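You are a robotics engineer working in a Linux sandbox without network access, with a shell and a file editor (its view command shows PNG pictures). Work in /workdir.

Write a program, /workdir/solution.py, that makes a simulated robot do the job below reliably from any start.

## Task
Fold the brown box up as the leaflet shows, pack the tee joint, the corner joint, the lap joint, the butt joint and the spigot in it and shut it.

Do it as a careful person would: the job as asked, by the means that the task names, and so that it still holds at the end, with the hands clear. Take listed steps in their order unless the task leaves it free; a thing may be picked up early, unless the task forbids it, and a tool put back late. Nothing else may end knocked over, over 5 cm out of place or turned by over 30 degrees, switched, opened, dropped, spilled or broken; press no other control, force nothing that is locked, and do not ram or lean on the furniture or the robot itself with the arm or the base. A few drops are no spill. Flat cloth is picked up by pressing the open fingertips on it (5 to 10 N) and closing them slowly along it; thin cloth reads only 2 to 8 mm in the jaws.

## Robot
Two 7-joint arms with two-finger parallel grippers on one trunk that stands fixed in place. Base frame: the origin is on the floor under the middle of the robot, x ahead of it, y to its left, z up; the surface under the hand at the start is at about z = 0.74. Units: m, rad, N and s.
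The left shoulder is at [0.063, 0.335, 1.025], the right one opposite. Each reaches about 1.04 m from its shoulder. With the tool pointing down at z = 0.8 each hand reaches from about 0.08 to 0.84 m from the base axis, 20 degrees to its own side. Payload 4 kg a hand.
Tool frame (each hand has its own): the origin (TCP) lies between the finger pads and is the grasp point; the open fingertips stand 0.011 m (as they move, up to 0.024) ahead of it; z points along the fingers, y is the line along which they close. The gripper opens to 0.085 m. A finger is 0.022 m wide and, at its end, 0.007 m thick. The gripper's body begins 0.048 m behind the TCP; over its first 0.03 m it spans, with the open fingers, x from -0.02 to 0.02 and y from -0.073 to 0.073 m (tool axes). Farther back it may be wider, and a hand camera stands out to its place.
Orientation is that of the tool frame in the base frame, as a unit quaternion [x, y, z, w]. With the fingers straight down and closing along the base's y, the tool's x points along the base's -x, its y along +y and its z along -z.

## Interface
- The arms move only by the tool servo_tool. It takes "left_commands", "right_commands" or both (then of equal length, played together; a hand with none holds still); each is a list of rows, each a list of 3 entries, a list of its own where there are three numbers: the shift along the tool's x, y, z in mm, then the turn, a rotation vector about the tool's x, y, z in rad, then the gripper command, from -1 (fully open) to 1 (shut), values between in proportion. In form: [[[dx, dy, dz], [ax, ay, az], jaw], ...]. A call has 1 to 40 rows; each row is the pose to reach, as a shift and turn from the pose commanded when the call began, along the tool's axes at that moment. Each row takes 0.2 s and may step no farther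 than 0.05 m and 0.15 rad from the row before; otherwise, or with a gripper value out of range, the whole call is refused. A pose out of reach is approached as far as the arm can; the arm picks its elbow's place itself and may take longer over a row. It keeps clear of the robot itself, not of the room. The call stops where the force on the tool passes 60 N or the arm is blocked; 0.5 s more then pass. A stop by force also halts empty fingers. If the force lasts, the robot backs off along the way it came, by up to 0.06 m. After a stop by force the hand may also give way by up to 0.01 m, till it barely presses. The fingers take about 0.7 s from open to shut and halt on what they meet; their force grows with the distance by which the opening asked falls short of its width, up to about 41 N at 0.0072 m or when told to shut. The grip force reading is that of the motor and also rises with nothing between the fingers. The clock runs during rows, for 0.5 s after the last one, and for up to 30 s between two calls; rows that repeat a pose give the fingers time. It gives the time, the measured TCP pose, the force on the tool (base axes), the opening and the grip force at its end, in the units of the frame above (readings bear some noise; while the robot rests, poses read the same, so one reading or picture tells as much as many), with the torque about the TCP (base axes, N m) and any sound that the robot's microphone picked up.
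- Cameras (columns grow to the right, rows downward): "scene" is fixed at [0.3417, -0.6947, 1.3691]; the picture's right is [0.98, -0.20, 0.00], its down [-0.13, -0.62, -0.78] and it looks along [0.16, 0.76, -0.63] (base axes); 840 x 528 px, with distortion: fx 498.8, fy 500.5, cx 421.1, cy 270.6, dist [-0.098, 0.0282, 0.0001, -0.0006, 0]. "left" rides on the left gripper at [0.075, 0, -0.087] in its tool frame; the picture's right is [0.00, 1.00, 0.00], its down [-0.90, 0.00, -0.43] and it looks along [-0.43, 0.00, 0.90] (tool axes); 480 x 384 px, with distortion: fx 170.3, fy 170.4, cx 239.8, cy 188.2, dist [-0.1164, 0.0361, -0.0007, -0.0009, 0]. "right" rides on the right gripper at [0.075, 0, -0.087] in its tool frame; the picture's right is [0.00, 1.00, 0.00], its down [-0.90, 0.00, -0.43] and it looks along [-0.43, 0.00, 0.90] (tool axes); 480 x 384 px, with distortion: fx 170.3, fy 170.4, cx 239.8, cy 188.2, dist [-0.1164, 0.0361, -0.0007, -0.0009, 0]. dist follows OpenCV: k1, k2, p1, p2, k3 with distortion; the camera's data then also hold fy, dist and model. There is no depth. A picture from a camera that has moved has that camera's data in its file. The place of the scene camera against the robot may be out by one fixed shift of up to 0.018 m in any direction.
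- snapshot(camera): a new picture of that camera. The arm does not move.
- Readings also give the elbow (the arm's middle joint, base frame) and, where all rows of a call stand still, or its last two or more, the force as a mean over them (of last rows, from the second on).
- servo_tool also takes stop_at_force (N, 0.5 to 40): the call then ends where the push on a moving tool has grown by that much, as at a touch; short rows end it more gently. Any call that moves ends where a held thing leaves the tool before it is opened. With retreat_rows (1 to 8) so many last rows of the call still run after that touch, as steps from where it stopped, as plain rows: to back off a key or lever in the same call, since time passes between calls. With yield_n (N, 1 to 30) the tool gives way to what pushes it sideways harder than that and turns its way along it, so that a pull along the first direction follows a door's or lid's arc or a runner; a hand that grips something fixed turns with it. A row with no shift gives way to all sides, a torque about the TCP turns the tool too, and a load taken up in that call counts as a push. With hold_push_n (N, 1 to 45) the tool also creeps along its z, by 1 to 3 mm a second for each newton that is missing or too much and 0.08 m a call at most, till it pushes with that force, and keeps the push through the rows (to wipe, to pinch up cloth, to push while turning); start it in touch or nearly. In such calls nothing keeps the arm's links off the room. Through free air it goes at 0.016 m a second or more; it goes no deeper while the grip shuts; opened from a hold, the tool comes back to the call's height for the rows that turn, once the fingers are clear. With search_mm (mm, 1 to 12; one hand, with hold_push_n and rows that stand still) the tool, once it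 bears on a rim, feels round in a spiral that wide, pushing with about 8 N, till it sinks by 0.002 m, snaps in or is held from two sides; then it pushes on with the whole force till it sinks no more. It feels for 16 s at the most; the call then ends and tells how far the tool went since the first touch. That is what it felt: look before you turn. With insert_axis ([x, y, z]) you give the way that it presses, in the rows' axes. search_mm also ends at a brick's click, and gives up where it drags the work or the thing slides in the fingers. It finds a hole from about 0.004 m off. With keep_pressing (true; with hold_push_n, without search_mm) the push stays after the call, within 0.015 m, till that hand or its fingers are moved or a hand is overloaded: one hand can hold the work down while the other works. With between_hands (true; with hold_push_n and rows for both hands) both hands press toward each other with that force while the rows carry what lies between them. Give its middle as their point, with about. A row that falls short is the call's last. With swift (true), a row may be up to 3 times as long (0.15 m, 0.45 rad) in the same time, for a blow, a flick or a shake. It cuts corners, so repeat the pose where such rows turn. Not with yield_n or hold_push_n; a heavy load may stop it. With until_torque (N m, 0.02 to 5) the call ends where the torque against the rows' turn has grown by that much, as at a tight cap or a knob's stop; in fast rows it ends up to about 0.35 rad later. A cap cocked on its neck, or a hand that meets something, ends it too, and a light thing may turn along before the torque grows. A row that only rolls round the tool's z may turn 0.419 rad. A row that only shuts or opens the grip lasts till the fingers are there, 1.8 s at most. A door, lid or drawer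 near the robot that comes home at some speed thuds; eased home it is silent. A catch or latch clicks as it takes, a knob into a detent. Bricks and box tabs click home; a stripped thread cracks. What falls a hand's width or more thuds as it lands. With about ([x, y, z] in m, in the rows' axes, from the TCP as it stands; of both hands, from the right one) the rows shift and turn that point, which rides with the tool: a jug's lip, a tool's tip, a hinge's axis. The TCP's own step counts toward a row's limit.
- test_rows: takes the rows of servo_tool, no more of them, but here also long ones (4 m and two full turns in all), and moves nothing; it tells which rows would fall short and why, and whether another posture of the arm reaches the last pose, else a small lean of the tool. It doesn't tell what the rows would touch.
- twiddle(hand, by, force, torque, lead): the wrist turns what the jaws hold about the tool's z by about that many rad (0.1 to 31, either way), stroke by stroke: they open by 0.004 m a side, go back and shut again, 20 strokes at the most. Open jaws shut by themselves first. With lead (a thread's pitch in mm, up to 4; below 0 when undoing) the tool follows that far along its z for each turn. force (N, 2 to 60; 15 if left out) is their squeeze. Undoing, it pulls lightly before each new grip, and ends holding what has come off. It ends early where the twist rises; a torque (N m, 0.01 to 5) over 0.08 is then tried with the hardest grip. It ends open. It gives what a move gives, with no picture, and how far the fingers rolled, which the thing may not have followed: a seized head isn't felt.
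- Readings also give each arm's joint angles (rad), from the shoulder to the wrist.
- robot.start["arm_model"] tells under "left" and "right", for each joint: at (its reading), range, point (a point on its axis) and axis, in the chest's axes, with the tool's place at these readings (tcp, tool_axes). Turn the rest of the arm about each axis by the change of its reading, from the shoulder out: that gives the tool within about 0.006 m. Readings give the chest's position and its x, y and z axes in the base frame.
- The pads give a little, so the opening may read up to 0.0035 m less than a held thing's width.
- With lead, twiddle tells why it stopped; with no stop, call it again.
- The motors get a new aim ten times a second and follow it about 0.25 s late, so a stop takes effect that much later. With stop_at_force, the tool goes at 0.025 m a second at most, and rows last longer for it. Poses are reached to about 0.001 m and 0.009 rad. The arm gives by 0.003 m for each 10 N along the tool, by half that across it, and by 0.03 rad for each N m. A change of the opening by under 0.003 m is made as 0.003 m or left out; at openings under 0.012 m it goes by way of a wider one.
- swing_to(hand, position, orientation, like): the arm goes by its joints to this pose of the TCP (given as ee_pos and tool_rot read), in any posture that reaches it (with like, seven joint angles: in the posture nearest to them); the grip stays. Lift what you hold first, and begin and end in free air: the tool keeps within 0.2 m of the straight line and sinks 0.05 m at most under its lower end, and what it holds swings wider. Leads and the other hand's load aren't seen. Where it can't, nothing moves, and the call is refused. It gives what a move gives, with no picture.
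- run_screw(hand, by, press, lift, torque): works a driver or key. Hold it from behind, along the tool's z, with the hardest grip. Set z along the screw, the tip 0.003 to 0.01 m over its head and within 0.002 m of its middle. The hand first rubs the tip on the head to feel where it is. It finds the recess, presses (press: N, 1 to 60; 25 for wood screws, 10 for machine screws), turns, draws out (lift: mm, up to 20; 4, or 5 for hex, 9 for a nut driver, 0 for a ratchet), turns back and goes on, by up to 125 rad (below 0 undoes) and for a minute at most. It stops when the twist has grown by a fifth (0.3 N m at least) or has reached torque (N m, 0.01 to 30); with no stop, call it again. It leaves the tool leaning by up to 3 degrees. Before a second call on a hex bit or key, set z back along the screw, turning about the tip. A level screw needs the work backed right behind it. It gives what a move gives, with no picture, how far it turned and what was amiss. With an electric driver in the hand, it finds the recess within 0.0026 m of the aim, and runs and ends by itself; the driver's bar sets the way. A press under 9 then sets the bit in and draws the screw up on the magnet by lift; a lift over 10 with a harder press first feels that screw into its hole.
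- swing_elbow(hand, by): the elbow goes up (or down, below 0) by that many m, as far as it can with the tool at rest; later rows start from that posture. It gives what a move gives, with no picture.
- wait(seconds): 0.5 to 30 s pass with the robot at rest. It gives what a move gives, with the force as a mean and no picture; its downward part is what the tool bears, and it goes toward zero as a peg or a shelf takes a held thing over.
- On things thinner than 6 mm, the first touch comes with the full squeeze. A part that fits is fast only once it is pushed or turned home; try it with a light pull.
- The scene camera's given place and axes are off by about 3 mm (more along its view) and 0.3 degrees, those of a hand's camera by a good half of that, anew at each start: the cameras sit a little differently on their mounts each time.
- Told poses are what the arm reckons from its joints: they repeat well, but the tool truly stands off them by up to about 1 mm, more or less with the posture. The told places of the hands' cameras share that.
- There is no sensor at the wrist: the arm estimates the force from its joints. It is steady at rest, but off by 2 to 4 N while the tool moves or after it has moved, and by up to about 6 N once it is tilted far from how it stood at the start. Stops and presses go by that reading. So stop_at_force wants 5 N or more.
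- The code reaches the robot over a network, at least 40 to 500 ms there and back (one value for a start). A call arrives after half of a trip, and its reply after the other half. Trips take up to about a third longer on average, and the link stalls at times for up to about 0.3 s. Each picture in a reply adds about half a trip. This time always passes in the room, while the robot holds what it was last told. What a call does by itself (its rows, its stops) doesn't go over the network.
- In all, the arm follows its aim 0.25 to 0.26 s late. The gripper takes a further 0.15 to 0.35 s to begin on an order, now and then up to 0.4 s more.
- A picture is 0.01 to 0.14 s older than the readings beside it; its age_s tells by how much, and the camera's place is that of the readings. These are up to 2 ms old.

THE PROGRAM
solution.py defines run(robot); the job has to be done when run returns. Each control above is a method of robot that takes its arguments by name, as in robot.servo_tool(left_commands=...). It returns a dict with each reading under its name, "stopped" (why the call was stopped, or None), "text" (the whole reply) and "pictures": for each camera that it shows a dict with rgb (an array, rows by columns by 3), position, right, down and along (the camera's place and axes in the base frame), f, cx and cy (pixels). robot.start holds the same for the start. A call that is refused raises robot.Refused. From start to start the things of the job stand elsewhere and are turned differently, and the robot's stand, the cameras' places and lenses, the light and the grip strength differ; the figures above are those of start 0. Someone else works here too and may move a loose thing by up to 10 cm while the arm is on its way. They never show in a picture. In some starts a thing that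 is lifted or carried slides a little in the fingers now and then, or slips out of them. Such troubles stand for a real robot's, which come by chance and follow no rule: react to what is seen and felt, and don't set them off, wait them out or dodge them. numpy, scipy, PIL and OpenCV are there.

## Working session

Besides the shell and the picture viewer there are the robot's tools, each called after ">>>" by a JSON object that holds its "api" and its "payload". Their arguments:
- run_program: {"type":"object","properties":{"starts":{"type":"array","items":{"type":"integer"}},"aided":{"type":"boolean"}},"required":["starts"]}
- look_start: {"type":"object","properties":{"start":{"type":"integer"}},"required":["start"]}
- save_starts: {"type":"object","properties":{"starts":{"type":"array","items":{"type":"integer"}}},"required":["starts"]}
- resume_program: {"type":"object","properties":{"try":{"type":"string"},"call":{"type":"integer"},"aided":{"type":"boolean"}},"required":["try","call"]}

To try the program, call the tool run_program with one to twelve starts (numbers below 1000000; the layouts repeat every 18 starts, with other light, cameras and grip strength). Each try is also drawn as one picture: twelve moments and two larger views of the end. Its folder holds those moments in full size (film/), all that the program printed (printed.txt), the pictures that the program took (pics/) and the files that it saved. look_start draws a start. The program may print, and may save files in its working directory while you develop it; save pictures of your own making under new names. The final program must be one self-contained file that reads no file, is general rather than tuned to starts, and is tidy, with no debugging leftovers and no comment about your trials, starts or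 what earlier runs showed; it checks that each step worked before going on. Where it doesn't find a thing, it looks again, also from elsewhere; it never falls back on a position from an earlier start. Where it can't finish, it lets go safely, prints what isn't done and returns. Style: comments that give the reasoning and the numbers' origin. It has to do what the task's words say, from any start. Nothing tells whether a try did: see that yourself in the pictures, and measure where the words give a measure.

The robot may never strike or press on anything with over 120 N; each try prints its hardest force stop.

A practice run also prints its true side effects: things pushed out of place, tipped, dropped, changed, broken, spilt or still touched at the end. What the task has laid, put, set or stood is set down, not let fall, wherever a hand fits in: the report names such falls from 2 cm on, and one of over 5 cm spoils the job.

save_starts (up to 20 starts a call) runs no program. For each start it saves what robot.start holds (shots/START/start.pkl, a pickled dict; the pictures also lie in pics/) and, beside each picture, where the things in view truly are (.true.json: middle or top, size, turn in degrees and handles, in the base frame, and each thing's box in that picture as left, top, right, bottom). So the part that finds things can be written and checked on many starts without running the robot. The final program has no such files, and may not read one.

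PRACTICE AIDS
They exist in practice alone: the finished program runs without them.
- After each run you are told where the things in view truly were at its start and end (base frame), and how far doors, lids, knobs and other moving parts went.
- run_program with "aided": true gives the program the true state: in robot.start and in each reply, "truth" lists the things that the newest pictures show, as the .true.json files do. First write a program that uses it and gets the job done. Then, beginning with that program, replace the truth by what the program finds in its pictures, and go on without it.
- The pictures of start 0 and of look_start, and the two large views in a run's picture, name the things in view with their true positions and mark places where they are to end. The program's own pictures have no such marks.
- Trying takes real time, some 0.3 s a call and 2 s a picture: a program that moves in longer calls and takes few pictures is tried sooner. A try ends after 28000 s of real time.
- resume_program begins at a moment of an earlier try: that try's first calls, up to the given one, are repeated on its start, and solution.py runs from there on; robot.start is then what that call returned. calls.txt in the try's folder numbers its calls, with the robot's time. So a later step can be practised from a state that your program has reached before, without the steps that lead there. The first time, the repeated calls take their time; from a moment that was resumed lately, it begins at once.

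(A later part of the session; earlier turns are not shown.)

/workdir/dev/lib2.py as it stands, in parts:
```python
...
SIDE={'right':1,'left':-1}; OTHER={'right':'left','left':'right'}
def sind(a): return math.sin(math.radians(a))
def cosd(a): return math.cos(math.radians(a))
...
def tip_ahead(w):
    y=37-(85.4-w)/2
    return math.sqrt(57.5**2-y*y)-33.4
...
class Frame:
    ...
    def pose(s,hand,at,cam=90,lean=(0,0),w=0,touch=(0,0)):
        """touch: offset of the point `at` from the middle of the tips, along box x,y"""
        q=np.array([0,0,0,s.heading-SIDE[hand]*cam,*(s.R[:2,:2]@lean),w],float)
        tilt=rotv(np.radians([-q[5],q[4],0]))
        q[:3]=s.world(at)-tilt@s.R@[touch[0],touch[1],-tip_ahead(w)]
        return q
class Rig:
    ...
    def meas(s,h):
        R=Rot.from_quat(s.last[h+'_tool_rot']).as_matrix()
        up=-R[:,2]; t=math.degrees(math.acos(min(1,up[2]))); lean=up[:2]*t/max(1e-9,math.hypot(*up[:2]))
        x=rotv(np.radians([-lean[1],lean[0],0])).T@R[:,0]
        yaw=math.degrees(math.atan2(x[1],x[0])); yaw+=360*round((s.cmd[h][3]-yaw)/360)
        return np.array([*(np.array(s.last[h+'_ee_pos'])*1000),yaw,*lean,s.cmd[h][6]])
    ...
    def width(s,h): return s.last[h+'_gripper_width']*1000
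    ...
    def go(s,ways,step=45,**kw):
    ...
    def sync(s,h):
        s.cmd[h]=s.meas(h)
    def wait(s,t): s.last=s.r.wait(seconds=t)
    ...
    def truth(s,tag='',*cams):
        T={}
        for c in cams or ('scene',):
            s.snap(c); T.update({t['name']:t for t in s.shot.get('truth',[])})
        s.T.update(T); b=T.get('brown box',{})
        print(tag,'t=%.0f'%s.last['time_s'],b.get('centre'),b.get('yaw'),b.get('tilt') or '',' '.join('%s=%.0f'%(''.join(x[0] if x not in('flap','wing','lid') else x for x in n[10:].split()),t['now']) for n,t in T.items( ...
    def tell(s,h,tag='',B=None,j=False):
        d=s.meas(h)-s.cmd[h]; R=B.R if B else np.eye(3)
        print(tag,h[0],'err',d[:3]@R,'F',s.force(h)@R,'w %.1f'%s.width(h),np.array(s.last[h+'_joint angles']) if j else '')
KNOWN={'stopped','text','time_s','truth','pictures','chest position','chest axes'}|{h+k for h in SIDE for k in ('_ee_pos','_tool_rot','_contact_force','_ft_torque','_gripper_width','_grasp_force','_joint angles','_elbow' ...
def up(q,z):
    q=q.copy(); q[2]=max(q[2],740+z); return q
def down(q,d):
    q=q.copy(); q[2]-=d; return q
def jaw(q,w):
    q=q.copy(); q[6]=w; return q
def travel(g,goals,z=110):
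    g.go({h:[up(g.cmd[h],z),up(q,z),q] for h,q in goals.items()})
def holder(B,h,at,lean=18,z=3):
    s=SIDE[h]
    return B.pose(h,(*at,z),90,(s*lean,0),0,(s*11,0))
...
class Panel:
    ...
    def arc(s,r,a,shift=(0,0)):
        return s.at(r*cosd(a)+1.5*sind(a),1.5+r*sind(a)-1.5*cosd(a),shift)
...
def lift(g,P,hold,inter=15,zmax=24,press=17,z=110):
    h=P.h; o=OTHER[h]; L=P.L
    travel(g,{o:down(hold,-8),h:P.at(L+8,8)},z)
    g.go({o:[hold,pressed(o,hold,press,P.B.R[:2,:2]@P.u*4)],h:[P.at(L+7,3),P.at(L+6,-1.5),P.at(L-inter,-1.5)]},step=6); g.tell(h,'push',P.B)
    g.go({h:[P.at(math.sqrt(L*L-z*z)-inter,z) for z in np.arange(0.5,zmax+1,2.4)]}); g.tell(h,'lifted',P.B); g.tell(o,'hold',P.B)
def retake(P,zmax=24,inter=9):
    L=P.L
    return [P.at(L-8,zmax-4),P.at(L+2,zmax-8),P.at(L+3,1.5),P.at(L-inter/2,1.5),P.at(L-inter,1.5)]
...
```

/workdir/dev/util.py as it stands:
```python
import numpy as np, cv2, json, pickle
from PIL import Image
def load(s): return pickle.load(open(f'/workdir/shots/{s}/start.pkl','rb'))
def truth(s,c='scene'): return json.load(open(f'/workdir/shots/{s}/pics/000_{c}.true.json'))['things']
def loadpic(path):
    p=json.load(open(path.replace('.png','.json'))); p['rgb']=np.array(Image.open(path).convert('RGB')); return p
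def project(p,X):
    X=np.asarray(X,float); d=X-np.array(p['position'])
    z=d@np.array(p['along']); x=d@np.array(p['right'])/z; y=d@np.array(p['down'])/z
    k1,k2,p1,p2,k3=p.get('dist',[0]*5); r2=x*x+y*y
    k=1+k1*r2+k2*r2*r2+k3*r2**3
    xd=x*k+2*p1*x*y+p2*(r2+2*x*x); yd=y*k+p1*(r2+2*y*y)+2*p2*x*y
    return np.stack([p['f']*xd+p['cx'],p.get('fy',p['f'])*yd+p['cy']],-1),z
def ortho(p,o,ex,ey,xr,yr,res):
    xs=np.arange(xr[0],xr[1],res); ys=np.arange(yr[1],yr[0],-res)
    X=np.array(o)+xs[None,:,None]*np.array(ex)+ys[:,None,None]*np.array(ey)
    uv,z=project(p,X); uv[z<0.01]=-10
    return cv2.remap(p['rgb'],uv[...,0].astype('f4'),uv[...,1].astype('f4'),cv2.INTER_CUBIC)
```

View /workdir/pics/m.png

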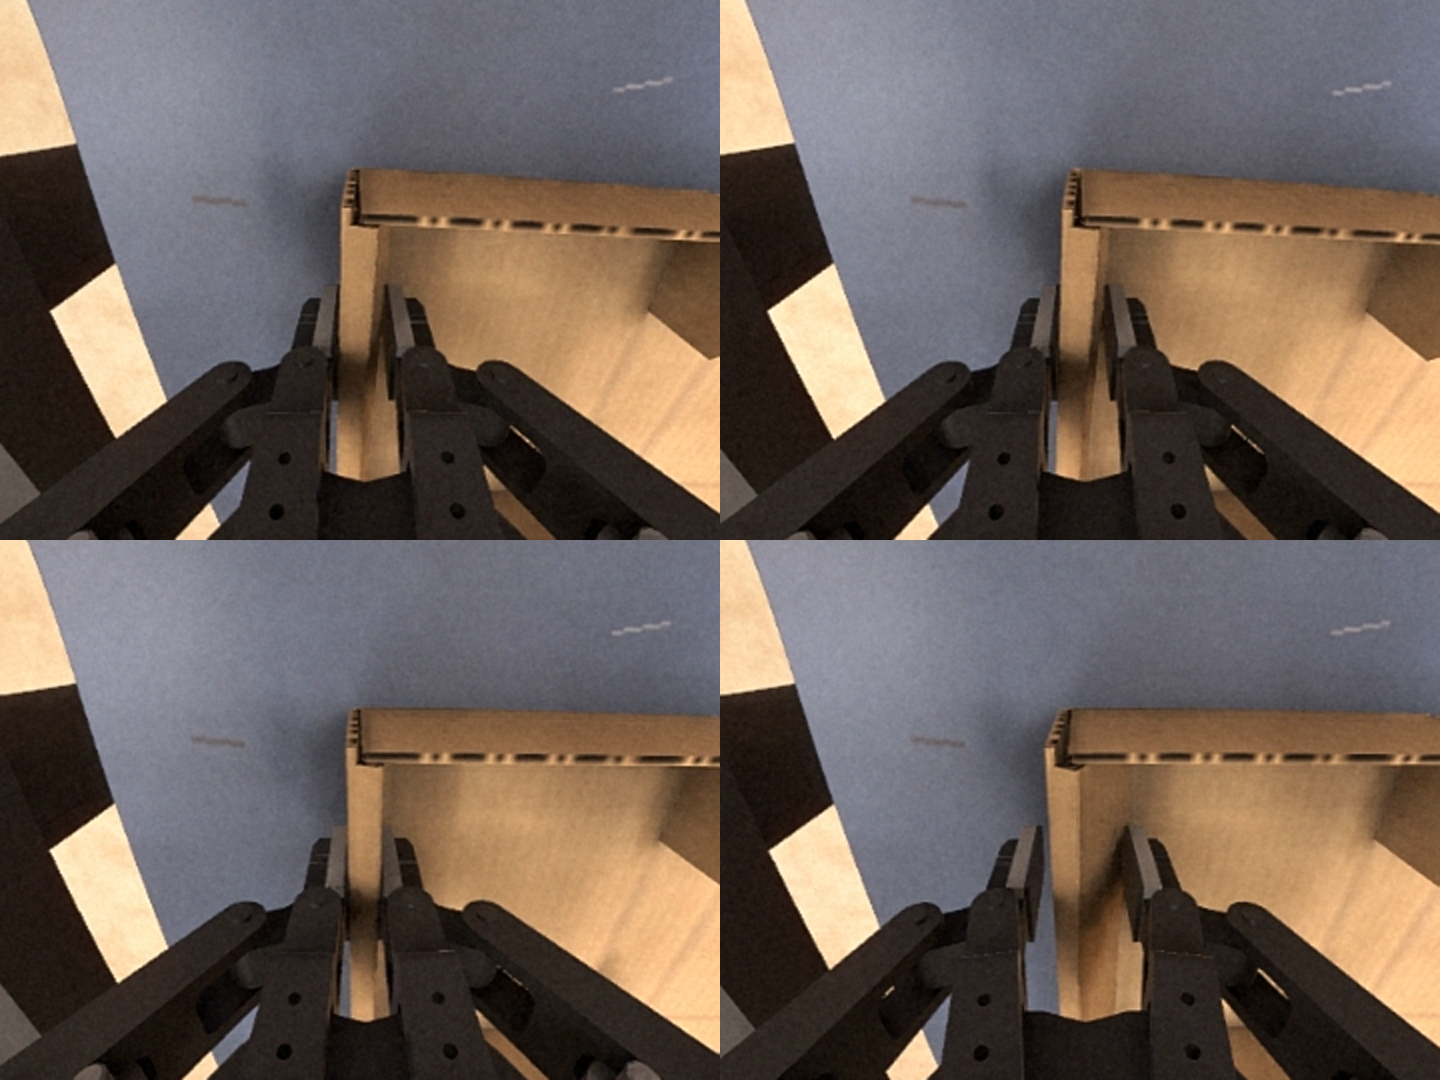

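```bash
cd /workdir; python3 - <<'EOF'
import cv2,glob,sys
sys.path.insert(0,'dev')
from util import *
import numpy as np
out=[]
for f in ('runs/022_start0/pics/073_left.png','runs/022_start0/pics/074_right.png','runs/024_start0/pics/'+sorted(__import__('os').listdir('runs/024_start0/pics'))[-1],'runs/026_start0/pics/076_right.png'):
    p=loadpic(f); print(f,np.round(p['position'],3))
    o=ortho(p,(0.451,0,0.743),(0,-1,0),(1,0,0),(-0.12,0.12),(-0.19,-0.03),0.00035)
    out.append(o[...,::-1])
cv2.imwrite('pics/m.png',np.vstack([np.hstack(out[:2]),np.hstack(out[2:])]))
EOF
```

```text
runs/022_start0/pics/073_left.png [0.449 0.199 0.875]
runs/022_start0/pics/074_right.png [ 0.449 -0.198  0.875]
runs/024_start0/pics/081_right.png [ 0.323 -0.085  0.912]
runs/026_start0/pics/076_right.png [ 0.449 -0.198  0.875]
```

View /workdir/pics/m.png

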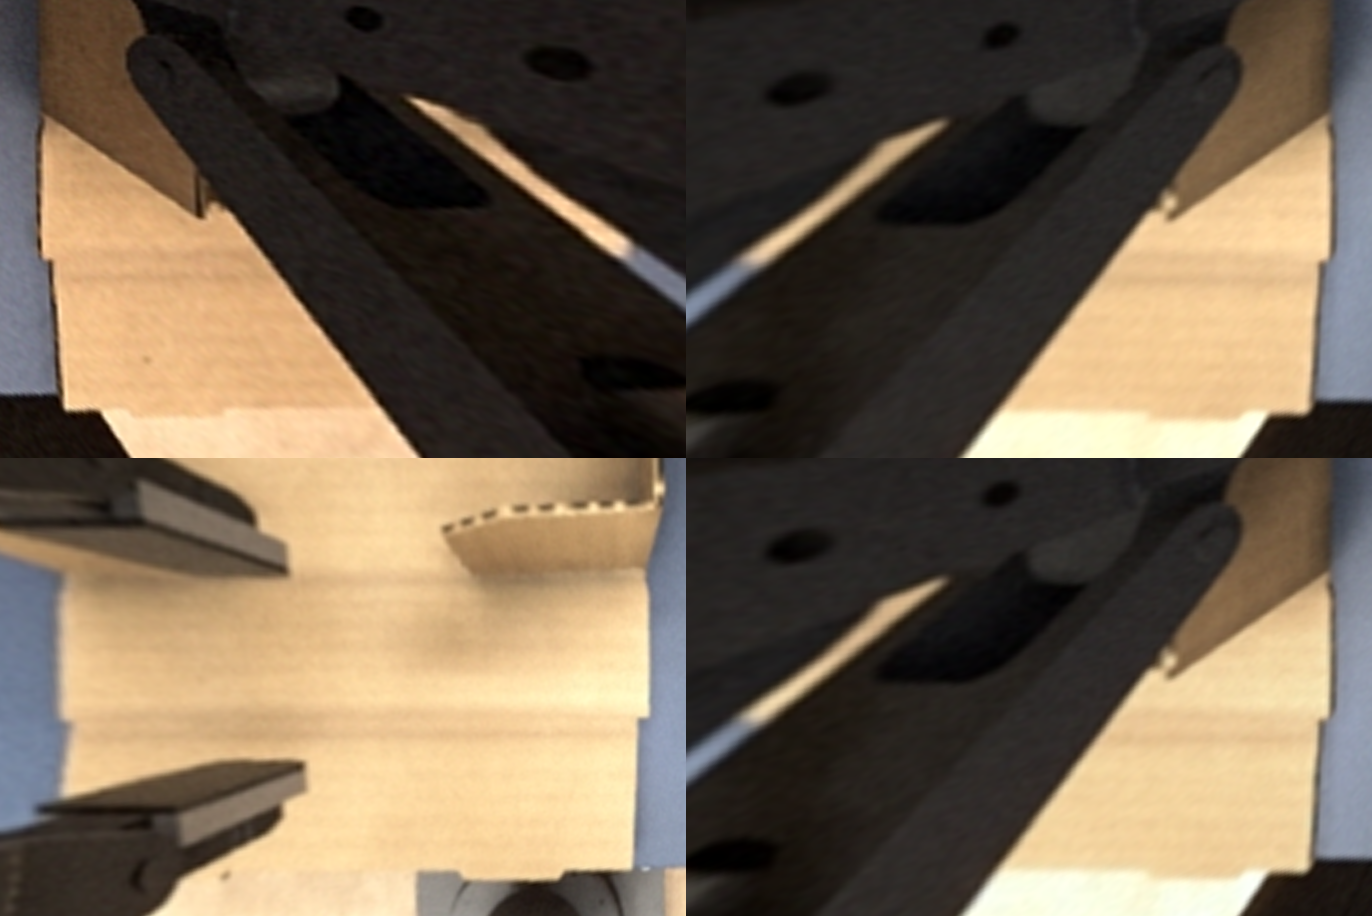

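```bash
cd /workdir; python3 - <<'EOF'
import cv2,glob,sys,json
sys.path.insert(0,'dev')
from util import *
import numpy as np
# find the hand pictures nearest to a slot of the flat blank
best=[]
for run,(x,y) in (('013_start0',(449.5,0)),('014_start0',(449.5,0)),('015_start0',(449.5,0)),('016_start0',(449.5,0)),('017_start0',(449.5,0)),('018_start0',(449.5,0)),('021_start0',(449.5,0)),('022_start0',(449.5,0))):
    for f in glob.glob(f'runs/{run}/pics/*t.json'):
        p=json.load(open(f))
        for sx in (-56,56):
            X=np.array([x-65,y-sx,743])/1000
            uv,z=project(p,X)
            if z>0 and 20<uv[0]<460 and 10<uv[1]<230: best.append((round(float(z),3),f,np.round(uv)))
for b in sorted(best,key=lambda b:b[0])[:10]: print(b)
P=json.load(open('dev/poses.json'))
best=[]
for s in range(18):
    x,y,z,a=P[str(s)] if isinstance(P,dict) else P[s]
    ex=np.array([np.cos(a),np.sin(a),0]); ey=np.array([-np.sin(a),np.cos(a),0])
    for c in ('left','right'):
        p=json.load(open(f'shots/{s}/pics/000_{c}.json'))
        for sx in (-56,56):
            uv,d=project(p,np.array([x,y,0.743])+ex*sx/1000-ey*0.065)
            if d>0 and 20<uv[0]<460 and 10<uv[1]<230: best.append((round(float(d),3),s,c,np.round(uv)))
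print(sorted(best,key=lambda b:b[0])[:5])
EOF
```

```text
(0.101, 'runs/013_start0/pics/047_right.json', array([346., 164.]))
(0.101, 'runs/013_start0/pics/044_right.json', array([346., 164.]))
(0.102, 'runs/015_start0/pics/122_right.json', array([343., 165.]))
(0.102, 'runs/015_start0/pics/088_right.json', array([342., 165.]))
(0.102, 'runs/015_start0/pics/098_right.json', array([342., 165.]))
(0.103, 'runs/013_start0/pics/035_left.json', array([136., 165.]))
(0.103, 'runs/013_start0/pics/038_left.json', array([135., 165.]))
(0.103, 'runs/014_start0/pics/083_right.json', array([341., 166.]))
(0.103, 'runs/014_start0/pics/076_right.json', array([341., 165.]))
(0.103, 'runs/014_start0/pics/080_right.json', array([341., 165.]))
[(0.256, 8, 'left', array([21., 50.])), (0.257, 15, 'left', array([129.,  43.])), (0.258, 15, 'left', array([60., 43.])), (0.263, 0, 'right', array([342.,  72.])), (0.263, 8, 'right', array([357.,  70.]))]
```

```bash
cd /workdir; python3 - <<'EOF'
import cv2,glob,sys,json
sys.path.insert(0,'dev')
from util import *
import numpy as np
P=json.load(open('dev/poses.json'))
out=[]
for s,c in ((15,'left'),(0,'right'),(8,'right'),(8,'left')):
    x,y,z,a=P[str(s)] if isinstance(P,dict) else P[s]
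    ex=np.array([np.cos(a),np.sin(a),0]); ey=np.array([-np.sin(a),np.cos(a),0])
    p=loadpic(f'shots/{s}/pics/000_{c}.png')
    o=ortho(p,(x,y,0.743),ex,ey,(-0.11,0.11),(-0.19,-0.04),0.00035)
    out.append(o[...,::-1])
cv2.imwrite('pics/m.png',np.vstack([np.hstack(out[:2]),np.hstack(out[2:])]))
EOF
```

```text
(no output)
```

View /workdir/pics/m.png

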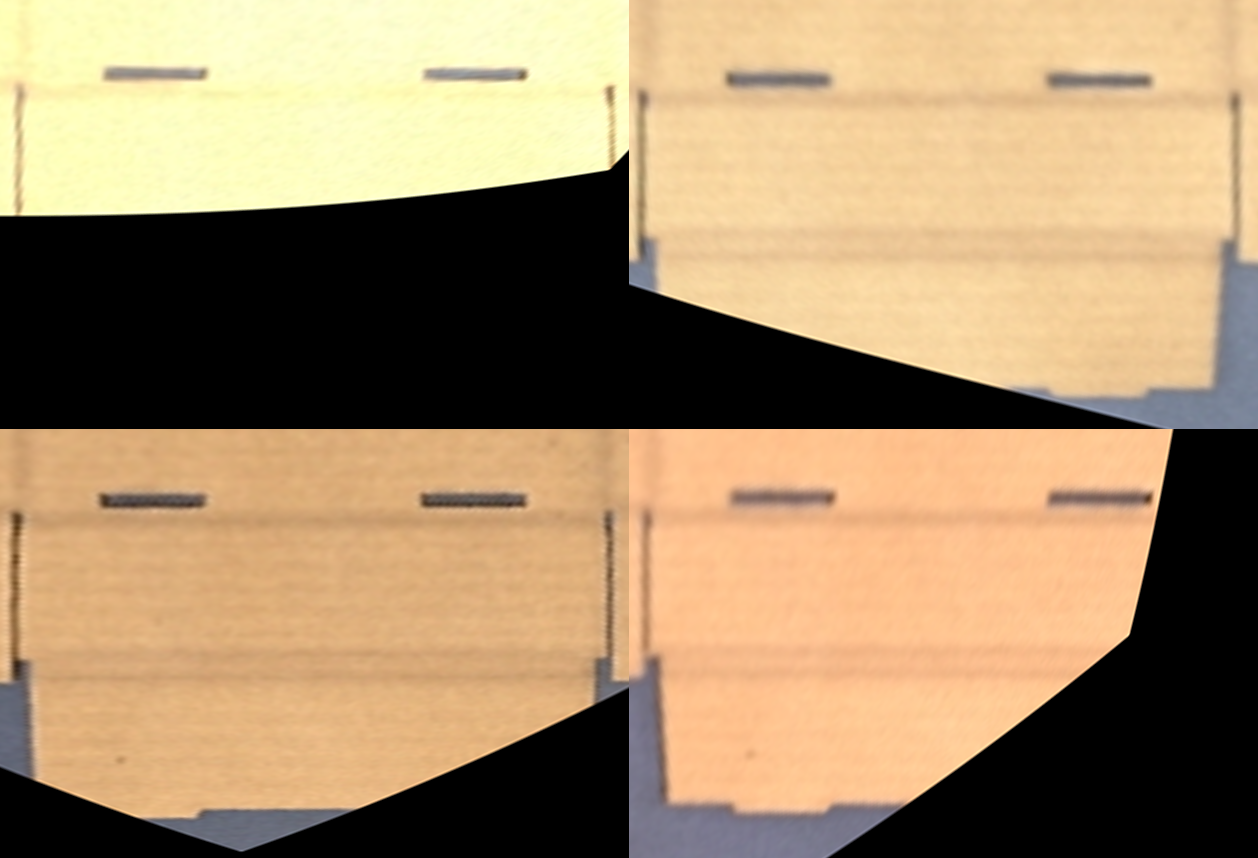

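```bash
cd /workdir/dev; cat > e11.py <<'EOF'
def run(robot):
    g=Rig(robot)
    h='right'; o='left'; B=Frame(449,-1,-3)
    g.cmd[o][6]=16
    def W(w): return jaw(g.cmd[o],w)
    g.go({o:[W(0)]*5}); g.tell(o,0,B); g.truth(0,o)
    for k in range(3):
        g.go({o:[down(g.cmd[o],7)]},step=2); g.tell(o,'down',B); g.tell(h,'top',B); g.truth('down',o)
    g.go({o:[down(g.cmd[o],-12)]},step=4)
    g.go({h:[down(g.cmd[h],-70)]}); g.truth('off top',o)
    g.go({o:[W(30)]*4}); g.truth('free','left')
EOF
cat lib2.py e11.py > ../solution.py
```

```text
(no output)
```

>>> {"api": "resume_program", "payload": {"try": "028_start0", "call": 84, "aided": true}}

```text
start 0: the program ran to its end; ended at 207 s after 13 calls; force stops 0; side effects: sample box inner is still touched; picture: runs/032_start0/film.png
truly, at the start (base frame, m): brown box middle [0.466, 0.001, 0.741], turned -76.0 degrees; tee joint middle [0.466, 0.426, 0.75], turned 27.0 degrees; brown box inside top [0.468, 0.001, 0.743], turned -76.0 degrees; corner joint middle [0.557, 0.215, 0.75], turned -56.0 degrees; lap joint middle [0.472, 0.324, 0.748], turned 4.0 degrees; butt joint middle [0.445, -0.354, 0.747], turned -83.0 degrees; spigot middle [0.453, -0.209, 0.75], turned -157.0 degrees; brown box right side middle [0.497, -0.121, 0.741], turned to 0.0 degrees (shut 90.0, open 0.0); brown box right back ear middle [0.589, -0.097, 0.741], turned to 0.0 degrees (shut 90.0, open 0.0); brown box right front ear middle [0.402, -0.145, 0.741], turned to -0.0 degrees (shut 90.0, open 0.0); brown box back wall middle [0.559, 0.024, 0.741], turned to -0.0 degrees (shut 90.0, open 0.0); brown box right lid wing middle [0.678, -0.064, 0.741], turned to 0.0 degrees (shut 90.0, open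 0.0); brown box front wall middle [0.373, -0.023, 0.741], turned to -0.0 degrees (shut 90.0, open 0.0); brown box wall top middle [0.347, -0.029, 0.741], turned to -0.0 degrees (shut 90.0, open 0.0); brown box lid middle [0.647, 0.046, 0.741], turned to -0.0 degrees (shut 90.0, open 0.0); brown box inner wall middle [0.321, -0.036, 0.741], turned to -0.0 degrees (shut 90.0, open 0.0)
truly, at the end (base frame, m): brown box middle [0.45, 0.002, 0.741], turned -90.0 degrees; brown box inside top [0.451, 0.002, 0.743], turned -90.0 degrees; corner joint middle [0.6, 0.33, 0.75], turned -56.0 degrees; lap joint middle [0.472, 0.324, 0.748], turned 4.0 degrees; butt joint middle [0.445, -0.354, 0.747], turned -83.0 degrees; spigot middle [0.56, -0.33, 0.75], turned -157.0 degrees; brown box inner wall middle [0.392, 0.002, 0.772], turned to 102.0 degrees (shut 90.0, open 0.0); brown box wall top middle [0.379, 0.002, 0.792], turned to 54.8 degrees (shut 90.0, open 0.0); brown box front wall middle [0.377, 0.002, 0.766], turned to 87.8 degrees (shut 90.0, open 0.0); brown box left side middle [0.451, 0.102, 0.766], turned to 91.8 degrees (shut 90.0, open 0.0); brown box right side middle [0.449, -0.099, 0.766], turned to 91.8 degrees (shut 90.0, open 0.0); brown box left back ear middle [0.519, 0.075, 0.765], turned to 88.4 degrees (shut 90.0, open 0.0); brown box right back ear middle [0.516, -0.073, 0.765], turned to 91.8 degrees (shut 90.0, open 0.0); brown box back wall middle [0.546, 0.001, 0.742], turned to -0.0 degrees (shut 90.0, open 0.0); brown box lid middle [0.636, 0.0, 0.741], turned to 0.0 degrees (shut 90.0, open 0.0); brown box left lid wing middle [0.64, 0.115, 0.742], turned to 0.0 degrees (shut 90.0, open 0.0)
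truly, parts that move: brown box right side turns from 90 (shut) to 0 (open) degrees: 0 at the start, 0 to 91.8 on the way, 91.8 at the end; brown box right back ear turns from 90 (shut) to 0 (open) degrees: 0 at the start, 0 to 91.8 on the way, 91.8 at the end; brown box right front ear turns from 90 (shut) to 0 (open) degrees: -0 at the start, -0 to -0 on the way, -0 at the end; brown box back wall turns from 90 (shut) to 0 (open) degrees: -0 at the start, -0.2 to -0 on the way, -0 at the end; brown box right lid wing turns from 90 (shut) to 0 (open) degrees: 0 at the start, 0 to 0 on the way, 0 at the end; brown box front wall turns from 90 (shut) to 0 (open) degrees: -0 at the start, -0 to 90 on the way, 87.8 at the end; brown box wall top turns from 90 (shut) to 0 (open) degrees: -0 at the start, -0 to 73.3 on the way, 54.8 at the end; brown box lid turns from 90 (shut) to 0 (open) degrees: -0 at the start, -0 to -0 on the way, 0 at the end
0 l err [-0.3 -2.5  0.4] F [-0.9 -6.4  1.9] w 9.6 
0 t=196 [0.449, -0.001, 0.742] -93.0  lfe=90 iw=110 wt=70 fw=90 ls=92 rs=92 rbe=92 lbe=88
down l err [-0.4 -2.5  7.4] F [-3.8 -8.9 14.2] w 9.6 
top r err [-0.   0.6  0.4] F [ 0.7  4.1 27.4] w 0.0 
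down t=198 [0.449, 0.0, 0.742] -93.0  lfe=90 iw=110 wt=70 fw=90 ls=92 rs=92 rbe=92 lbe=88
down l err [-0.3 -2.4 14.3] F [ -5.9 -11.7  28.9] w 9.6 
top r err [-0.   0.6  0.4] F [ 0.7  4.4 27.1] w 0.0 
down t=200 [0.449, -0.001, 0.742] -93.0  lfe=90 iw=110 wt=70 fw=90 ls=92 rs=92 rbe=92 lbe=88
down l err [-0.2 -2.3 20.9] F [ -8.3 -15.4  44.3] w 9.6 
top r err [0.1 0.7 0.3] F [ 0.7  4.8 26.6] w 0.0 
down t=201 [0.449, -0.001, 0.742] -93.0  lfe=90 iw=109 wt=71 fw=90 ls=92 rs=92 rbe=92 lbe=88
off top t=204 [0.452, 0.001, 0.741] -91.0  lfe=90 iw=110 wt=70 fw=90 ls=92 rs=92 lbe=88 rbe=92
free t=206 [0.45, 0.002, 0.741] -90.0  iw=102 wt=55 fw=88 ls=92 rs=92 lbe=88 rbe=92
```

```bash
cd /workdir/dev; python3 - <<'EOF'
s=open('lib2.py').read()
s=s.replace("'%s=%.0f'%(","('%s=%.1f' if 'wall' in n else '%s=%.0f')%(")
s=s.replace("'w %.1f'%s.width(h),","'w %.1f g %.0f'%(s.width(h),s.last[h+'_grasp_force']),")
open('lib2.py','w').write(s)
EOF
cat > e11.py <<'EOF'
def run(robot):
    g=Rig(robot)
    h='right'; o='left'; B=Frame(449,-1,-3)
    g.cmd[o][6]=16
    def W(w): return jaw(g.cmd[o],w)
    g.go({o:[W(0)]*5}); g.tell(o,0,B)
    g.go({h:[down(g.cmd[h],10)]},step=3); g.tell(h,'top',B); g.truth(0,o)
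    for w in (6,9,10,11,12.5):
        g.go({o:[W(w)]*7}); g.tell(o,w,B); g.truth(w,o)
    g.tell(h,'top',B)
    g.go({h:[down(g.cmd[h],-70)]}); g.truth('off top',o)
    g.go({o:[W(30)]*4}); g.truth('free','left')
EOF
cat lib2.py e11.py > ../solution.py
```

```text
(no output)
```

>>> {"api": "resume_program", "payload": {"try": "028_start0", "call": 84, "aided": true}}

```text
start 0: the program ran to its end; ended at 215 s after 17 calls; force stops 0; side effects: none; picture: runs/033_start0/film.png
truly, at the start (base frame, m): brown box middle [0.466, 0.001, 0.741], turned -76.0 degrees; tee joint middle [0.466, 0.426, 0.75], turned 27.0 degrees; brown box inside top [0.468, 0.001, 0.743], turned -76.0 degrees; corner joint middle [0.557, 0.215, 0.75], turned -56.0 degrees; lap joint middle [0.472, 0.324, 0.748], turned 4.0 degrees; butt joint middle [0.445, -0.354, 0.747], turned -83.0 degrees; spigot middle [0.453, -0.209, 0.75], turned -157.0 degrees; brown box right side middle [0.497, -0.121, 0.741], turned to 0.0 degrees (shut 90.0, open 0.0); brown box right back ear middle [0.589, -0.097, 0.741], turned to 0.0 degrees (shut 90.0, open 0.0); brown box right front ear middle [0.402, -0.145, 0.741], turned to -0.0 degrees (shut 90.0, open 0.0); brown box back wall middle [0.559, 0.024, 0.741], turned to -0.0 degrees (shut 90.0, open 0.0); brown box right lid wing middle [0.678, -0.064, 0.741], turned to 0.0 degrees (shut 90.0, open 0.0); brown box front wall middle [0.373, -0.023, 0.741], turned to -0.0 degrees (shut 90.0, open 0.0); brown box wall top middle [0.347, -0.029, 0.741], turned to -0.0 degrees (shut 90.0, open 0.0); brown box lid middle [0.647, 0.046, 0.741], turned to -0.0 degrees (shut 90.0, open 0.0); brown box inner wall middle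 [0.321, -0.036, 0.741], turned to -0.0 degrees (shut 90.0, open 0.0)
truly, at the end (base frame, m): brown box middle [0.446, -0.003, 0.742], turned -95.0 degrees; brown box inside top [0.448, -0.003, 0.743], turned -95.0 degrees; corner joint middle [0.6, 0.33, 0.75], turned -56.0 degrees; lap joint middle [0.472, 0.324, 0.748], turned 4.0 degrees; butt joint middle [0.445, -0.354, 0.747], turned -83.0 degrees; spigot middle [0.56, -0.33, 0.75], turned -157.0 degrees; brown box left front ear middle [0.385, 0.074, 0.765], turned to 89.6 degrees (shut 90.0, open 0.0); brown box wall top middle [0.378, 0.003, 0.789], turned to 93.4 degrees (shut 90.0, open 0.0); brown box front wall middle [0.375, 0.003, 0.766], turned to 89.4 degrees (shut 90.0, open 0.0); brown box inner wall middle [0.382, 0.003, 0.766], turned to 85.8 degrees (shut 90.0, open 0.0); brown box left side middle [0.455, 0.097, 0.766], turned to 91.5 degrees (shut 90.0, open 0.0); brown box right side middle [0.438, -0.104, 0.766], turned to 91.6 degrees (shut 90.0, open 0.0); brown box left back ear middle [0.522, 0.064, 0.765], turned to 88.4 degrees (shut 90.0, open 0.0); brown box right back ear middle [0.507, -0.083, 0.765], turned to 91.8 degrees (shut 90.0, open 0.0); brown box back wall middle [0.542, -0.012, 0.742], turned to -0.2 degrees (shut 90.0, open 0.0); brown box lid middle [0.632, -0.02, 0.741], turned to 0.1 degrees (shut 90.0, open 0.0)
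truly, parts that move: brown box right side turns from 90 (shut) to 0 (open) degrees: 0 at the start, 0 to 91.8 on the way, 91.6 at the end; brown box right back ear turns from 90 (shut) to 0 (open) degrees: 0 at the start, 0 to 91.8 on the way, 91.8 at the end; brown box right front ear turns from 90 (shut) to 0 (open) degrees: -0 at the start, -0 to -0 on the way, -0 at the end; brown box back wall turns from 90 (shut) to 0 (open) degrees: -0 at the start, -0.2 to -0 on the way, -0.2 at the end; brown box right lid wing turns from 90 (shut) to 0 (open) degrees: 0 at the start, 0 to 0.6 on the way, 0.6 at the end; brown box front wall turns from 90 (shut) to 0 (open) degrees: -0 at the start, -0 to 90 on the way, 89.4 at the end; brown box wall top turns from 90 (shut) to 0 (open) degrees: -0 at the start, -0 to 95 on the way, 93.4 at the end; brown box lid turns from 90 (shut) to 0 (open) degrees: -0 at the start, -0 to 0.1 on the way, 0.1 at the end
0 l err [-0.3 -2.5  0.4] F [-1.2 -6.2  1.1] w 9.6 g 41 
top r err [-0.1  0.7 10.3] F [ 4.8  0.6 47.3] w 0.0 g 32 
0 t=198 [0.449, 0.0, 0.741] -93.0  lfe=90 iw=110.1 wt=70.0 fw=90.0 ls=92 rs=92 rbe=92 lbe=88
6 l err [-0.5 -2.4  0.4] F [-2.1 -2.7  0.1] w 9.6 g 14 
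6 t=200 [0.449, 0.0, 0.741] -93.0  lfe=90 iw=109.1 wt=71.0 fw=89.9 ls=92 rs=92 rbe=92 lbe=88
EXTRA {'heard': 'click, click'}
TEXT heard: click, click
9 l err [-0.2 -2.1  0.2] F [-0.4 -1.3  0.1] w 18.3 g 0 
9 t=204 [0.449, 0.0, 0.742] -93.0  wt=94.6 fw=89.9 iw=85.9 ls=92 rs=92 rbe=92 lbe=88
10 l err [-0.3 -2.6  0.1] F [-0.  -3.3  0.5] w 9.9 g 3 
10 t=206 [0.449, 0.0, 0.742] -93.0  lfe=90 wt=94.6 fw=89.8 iw=85.9 rs=92 ls=92 rbe=92 lbe=88
11 l err [-0.6 -2.7 -0.2] F [-0.5  0.4  0.5] w 11.1 g 0 
11 t=209 [0.449, 0.0, 0.742] -93.0  lfe=90 wt=95.0 fw=89.6 iw=85.5 ls=92 rs=92 rbe=92 lbe=88
12.5 l err [-0.6 -2.7 -0.1] F [-0.5  0.3  0.5] w 11.1 g 0 
12.5 t=211 [0.449, 0.0, 0.742] -93.0  lfe=90 wt=95.0 fw=89.6 iw=85.5 ls=92 rs=92 rbe=92 lbe=88
top r err [-0.3  1.4  7.5] F [ 3.4  1.9 42.3] w 0.0 g 33 
off top t=212 [0.446, -0.003, 0.742] -95.0  lfe=90 wt=93.4 fw=89.5 iw=85.8 ls=92 rs=92 lbe=88 rbe=92
free t=214 [0.446, -0.003, 0.742] -95.0  lfe=90 wt=93.4 fw=89.4 iw=85.8 ls=92 rs=92 lbe=88 rbe=92
```

```bash
cd /workdir/dev; tail -1 ../runs/033_start0/calls.txt; cat > e12.py <<'EOF'
def frame(g):
    b=g.T['brown box']; return Frame(b['centre'][0]*1000,b['centre'][1]*1000,b['yaw']+90)
def crease(g,P,hold,top,dwell,inter=14,zmax=22,press=18):
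    h=P.h; r=P.L-8
    lift(g,P,hold,inter=inter,zmax=zmax,press=press,z=70)
    if np.linalg.norm((g.meas(h)-g.cmd[h])[:2])<4: print('slipped'); return
    R=retake(P,zmax,8)
    g.go({h:R[:3]}); g.truth('gap',h)
    g.go({h:R[3:]+[P.arc(r,a) for a in range(7,50,7)]+[P.arc(r,a) for a in range(60,top,13)]+[P.arc(r,top)]}); g.tell(h,top,P.B); g.truth('top',h)
    g.wait(dwell)
    g.go({h:[P.arc(r+1,a) for a in range(top-20,79,-20)]+[P.arc(r+3,65),P.arc(65,65)]})
    g.truth('rest',h)
    return True
def run(robot):
    g=Rig(robot); B=Frame(446,-3,-5)
    h='right'; o='left'
    g.go({o:[up(g.cmd[o],110)]}); g.sync(o); g.sync(h)
    G=lambda F,z,w: F.pose(o,(0,-68.4,z),90,w=w)
    g.go({h:[B.pose(h,(150,0,130))]})
    g.go({o:[G(B,80,30),G(B,20,30)]}); g.go({o:[jaw(G(B,20,10),0)]*5}); g.tell(o,'pinch',B)
    B=Frame(385,0,0)
    g.go({o:[jaw(G(B,20,10),0)]},step=10); g.go({o:[jaw(G(B,20,10),30)]*4+[G(B,80,30)]})
    g.truth('slid','right'); print(g.T['brown box'])
    B=frame(g)
    if not crease(g,Panel(B,h,(25,252.7),(0,1),39,90),holder(B,o,(-30,195),22),168,10,inter=16,zmax=22,press=20): return
    for h in SIDE:
        s=SIDE[h]
        if not crease(g,Panel(B,h,(s*97,200),(s,0),41,0),holder(B,OTHER[h],(-s*45,200)),170,8): return
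    g.go({h:[up(g.cmd[h],110)] for h in SIDE}); g.truth('end','left','right')
EOF
cat lib2.py e12.py > ../solution.py
```

```text
101 214.5 s snapshot
```

>>> {"api": "resume_program", "payload": {"try": "033_start0", "call": 101, "aided": true}}

```text
start 0: the program ran to its end; ended at 304 s after 40 calls; force stops 0; side effects: none; picture: runs/034_start0/film.png
truly, at the start (base frame, m): brown box middle [0.466, 0.001, 0.741], turned -76.0 degrees; tee joint middle [0.466, 0.426, 0.75], turned 27.0 degrees; brown box inside top [0.468, 0.001, 0.743], turned -76.0 degrees; corner joint middle [0.557, 0.215, 0.75], turned -56.0 degrees; lap joint middle [0.472, 0.324, 0.748], turned 4.0 degrees; butt joint middle [0.445, -0.354, 0.747], turned -83.0 degrees; spigot middle [0.453, -0.209, 0.75], turned -157.0 degrees; brown box right side middle [0.497, -0.121, 0.741], turned to 0.0 degrees (shut 90.0, open 0.0); brown box right back ear middle [0.589, -0.097, 0.741], turned to 0.0 degrees (shut 90.0, open 0.0); brown box right front ear middle [0.402, -0.145, 0.741], turned to -0.0 degrees (shut 90.0, open 0.0); brown box back wall middle [0.559, 0.024, 0.741], turned to -0.0 degrees (shut 90.0, open 0.0); brown box right lid wing middle [0.678, -0.064, 0.741], turned to 0.0 degrees (shut 90.0, open 0.0); brown box front wall middle [0.373, -0.023, 0.741], turned to -0.0 degrees (shut 90.0, open 0.0); brown box wall top middle [0.347, -0.029, 0.741], turned to -0.0 degrees (shut 90.0, open 0.0); brown box lid middle [0.647, 0.046, 0.741], turned to -0.0 degrees (shut 90.0, open 0.0); brown box inner wall middle [0.321, -0.036, 0.741], turned to -0.0 degrees (shut 90.0, open 0.0)
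truly, at the end (base frame, m): brown box middle [0.384, 0.0, 0.742], turned -90.0 degrees; tee joint middle [0.466, 0.426, 0.75], turned 27.0 degrees; brown box inside top [0.386, 0.0, 0.743], turned -90.0 degrees; corner joint middle [0.6, 0.33, 0.75], turned -56.0 degrees; lap joint middle [0.472, 0.324, 0.748], turned 4.0 degrees; butt joint middle [0.445, -0.354, 0.747], turned -83.0 degrees; spigot middle [0.56, -0.33, 0.75], turned -157.0 degrees; brown box left lid wing middle [0.574, 0.093, 0.759], turned to 100.5 degrees (shut 90.0, open 0.0); brown box right lid wing middle [0.573, -0.095, 0.759], turned to 98.3 degrees (shut 90.0, open 0.0); brown box lid flap middle [0.638, -0.001, 0.761], turned to 86.1 degrees (shut 90.0, open 0.0); brown box lid middle [0.571, -0.001, 0.742], turned to 0.1 degrees (shut 90.0, open 0.0); brown box back wall middle [0.48, 0.0, 0.742], turned to -0.1 degrees (shut 90.0, open 0.0); brown box right back ear middle [0.451, -0.074, 0.765], turned to 91.7 degrees (shut 90.0, open 0.0); brown box left back ear middle [0.454, 0.074, 0.765], turned to 88.3 degrees (shut 90.0, open 0.0); brown box left side middle [0.385, 0.101, 0.766], turned to 91.5 degrees (shut 90.0, open 0.0); brown box right side middle [0.384, -0.1, 0.766], turned to 91.5 degrees (shut 90.0, open 0.0)
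truly, parts that move: brown box right side turns from 90 (shut) to 0 (open) degrees: 0 at the start, 0 to 91.8 on the way, 91.5 at the end; brown box right back ear turns from 90 (shut) to 0 (open) degrees: 0 at the start, 0 to 91.8 on the way, 91.7 at the end; brown box right front ear turns from 90 (shut) to 0 (open) degrees: -0 at the start, -0 to -0 on the way, -0 at the end; brown box back wall turns from 90 (shut) to 0 (open) degrees: -0 at the start, -0.2 to 0.1 on the way, -0.1 at the end; brown box right lid wing turns from 90 (shut) to 0 (open) degrees: 0 at the start, 0 to 165 on the way, 98.3 at the end; brown box front wall turns from 90 (shut) to 0 (open) degrees: -0 at the start, -0 to 90 on the way, 89.4 at the end; brown box wall top turns from 90 (shut) to 0 (open) degrees: -0 at the start, -0 to 95 on the way, 91.1 at the end; brown box lid turns from 90 (shut) to 0 (open) degrees: -0 at the start, -0 to 0.1 on the way, 0.1 at the end
pinch l err [ 0.   0.4 -0.4] F [ 1.  -1.2  1.4] w 9.6 g 41 
slid t=225 [0.385, 0.0, 0.742] -90.0  wt=91.2 iw=87.9 fw=89.4 lfe=90 rs=92 ls=92 rbe=92 lbe=88
{'name': 'brown box', 'centre': [0.385, 0.0, 0.742], 'size': [0.203, 0.143, 0.003], 'yaw': -90.0, 'tilt': 0, 'foot_top_z': [0.74, 0.743]}
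push r err [ 0.9 11.9  6.1] F [-4.3 23.4  2.1] w 42.3 g 10 
lifted r err [0.8 6.5 6.6] F [-0.6 12.8  6.5] w 41.1 g 6 
hold l err [ 5.4  2.4 19.2] F [-2.1 -7.4 32.8] w 0.0 g 31 
gap t=235 [0.384, 0.0, 0.742] -90.0  lidflap=21 lbe=88 rbe=92 ls=92 rs=92
168 r err [0.5 5.2 8.9] F [-0.2  8.4  8.9] w 39.9 g 1 
top t=239 [0.384, 0.0, 0.742] -90.0  lidflap=143 lbe=88 rbe=92 ls=92 rs=92 iw=88.0
rest t=252 [0.384, 0.0, 0.742] -90.0  lidflap=86 lbe=88 rbe=92 ls=92 rs=92
push r err [12.   1.3  0.9] F [13.1 -0.2  4. ] w 41.7 g 7 
lifted r err [10.7  1.4  0. ] F [12.2  0.8  4.2] w 41.7 g 7 
hold l err [ 0.8  5.6 17.1] F [-3.  -0.9 27.3] w 0.0 g 31 
gap t=262 [0.384, 0.0, 0.742] -90.0  rlidwing=14 lidflap=86 lbe=88 rbe=92 rs=92 ls=92 iw=88.0
170 r err [0.6 0.1 2. ] F [0.  1.7 4. ] w 39.9 g 0 
top t=266 [0.384, 0.0, 0.742] -90.0  rlidwing=164 lidflap=86 lbe=88 rbe=92 ls=92 rs=92 iw=88.0 lfe=90
rest t=277 [0.384, 0.0, 0.742] -90.0  lidflap=86 rlidwing=98 lbe=88 rbe=92 ls=92 rs=92 iw=88.0 lfe=90
push l err [-9.7  0.8  1.5] F [-15.2  -4.1   8. ] w 42.0 g 8 
lifted l err [-9.7  0.7 -1.5] F [-13.7  -0.7   2.7] w 41.7 g 7 
hold r err [ 1.1  5.7 16.3] F [ 3.9 -0.9 24.7] w 0.0 g 31 
gap t=286 [0.384, 0.0, 0.742] -90.0  llidwing=11 rlidwing=98 lidflap=86 rbe=92 lbe=88 ls=92 rs=92 iw=88.1
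170 l err [ 1.4 -0.2  1. ] F [-1.8 -2.7  3.8] w 39.9 g 0 
top t=291 [0.384, 0.0, 0.742] -90.0  llidwing=168 rlidwing=98 lidflap=86 lbe=88 rbe=92 ls=92 rs=92 iw=88.1 wt=91.1
rest t=303 [0.384, 0.0, 0.742] -90.0  rlidwing=98 llidwing=100 lidflap=86 rbe=92 lbe=88 ls=92 rs=92 iw=88.1
end t=304 [0.384, 0.0, 0.742] -90.0  llidwing=100 rlidwing=98 lidflap=86 rbe=92 lbe=88 ls=92 rs=92 wt=91.1
```

```bash
cd /workdir/dev; tail -1 ../runs/034_start0/calls.txt; cat > e13.py <<'EOF'
def lid_pt(bw,ld,r,off=0):
    y=71.7+48*cosd(bw)+r*cosd(bw+ld)+off*sind(bw+ld); z=1.5+48*sind(bw)+r*sind(bw+ld)-off*cosd(bw+ld)
    return y,z
def back_up(g,B):
    h='right'; o='left'
    G=lambda z,w: B.pose(o,(-20,-68.4,z),90,w=w)
    def F(a,lean,w,d=20):
        y,z=lid_pt(a,0,133); y-=d*sind(lean); z+=d*cosd(lean)
        q=B.pose(h,(25,y,z),90,(0,-lean),max(w,3)); q[6]=w; return q
    travel(g,{o:G(25,30),h:F(0,0,30)},75)
    g.go({o:[jaw(G(25,10),0)]*5,h:[F(0,0,0)]*5}); g.tell(h,'pinch',B); g.tell(o,'pinch',B)
    g.go({h:[F(a,a*0.5,0) for a in range(3,51,3)]}); g.tell(h,'raised',B); g.truth('raised','scene')
    g.go({h:[F(28,20,0)]+[F(28,20,40)]*3+[F(28,20,40,60)]},step=20); g.truth('rest','scene')
    def Q(bw,ld,r,x=25): return B.pose(h,(x,*lid_pt(bw,ld,r,1.5)),90,touch=(0,-4.5))
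    g.go({h:[B.pose(h,(25,262,140),90),B.pose(h,(25,262,40),90)]})
    g.go({h:[B.pose(h,(25,245,45),90)]+[Q(a,0,120) for a in range(22,92,5)]+[Q(92,0,120)]},step=20); g.tell(h,'up',B); g.truth('up','scene')
    g.wait(8)
    g.go({h:[Q(a,0,120) for a in range(85,34,-10)]+[B.pose(h,(25,250,100),90),B.pose(h,(25,250,220),90)]}); g.truth('rest','scene')
    g.go({o:[jaw(G(25,10),30)]*3+[G(120,30)]})
def pack(g,B,h,name,across,to):
    t=g.T[name]; s=SIDE[h]; p=np.array(t['centre'][:2])*1000; width=t['size'][across]*1000
    yaw=t['yaw']+90*across+90
    yaw=s*100+(yaw-s*100+90)%180-90
    P=lambda z,w:np.array([*p,740+z+tip_ahead(width),yaw,0,0,w],float)
    D=lambda z,w:jaw(B.pose(h,(*to,z),-180,w=width),w)
    travel(g,{h:P(40,70)},z=220 if g.cmd[h][0]>560 and abs(g.cmd[h][1])<120 else 110)
    g.go({h:[P(15,62),P(2,62)]},step=25)
    g.go({h:[P(2,0)]}); g.tell(h,'grip')
    g.go({h:[P(75,0)]}); g.tell(h,'weight')
    g.go({h:[D(75,0),D(20,0),D(10,0),D(5,0)]}); g.tell(h,'set',B)
    g.go({h:[D(5,width+6)]*3+[D(75,width+6)]})
def run(robot):
    g=Rig(robot); B=Frame(384.3,0,0)
    g.truth('start','scene','left','right')
    back_up(g,B)
    g.go({'left':[B.pose('left',(-200,0,120),90)]})
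    pack(g,B,'right','butt joint',0,(50,-24)); pack(g,B,'right','spigot',0,(40,30))
    g.go({'right':[B.pose('right',(220,0,120),90)]})
    pack(g,B,'left','tee joint',0,(0,-24)); pack(g,B,'left','corner joint',1,(-50,-24)); pack(g,B,'left','lap joint',0,(-40,29))
    g.go({'left':[B.pose('left',(-200,0,120),90)]})
    g.truth('packed','scene')
EOF
cat lib2.py e13.py > ../solution.py
```

```text
141 304.3 s snapshot
```

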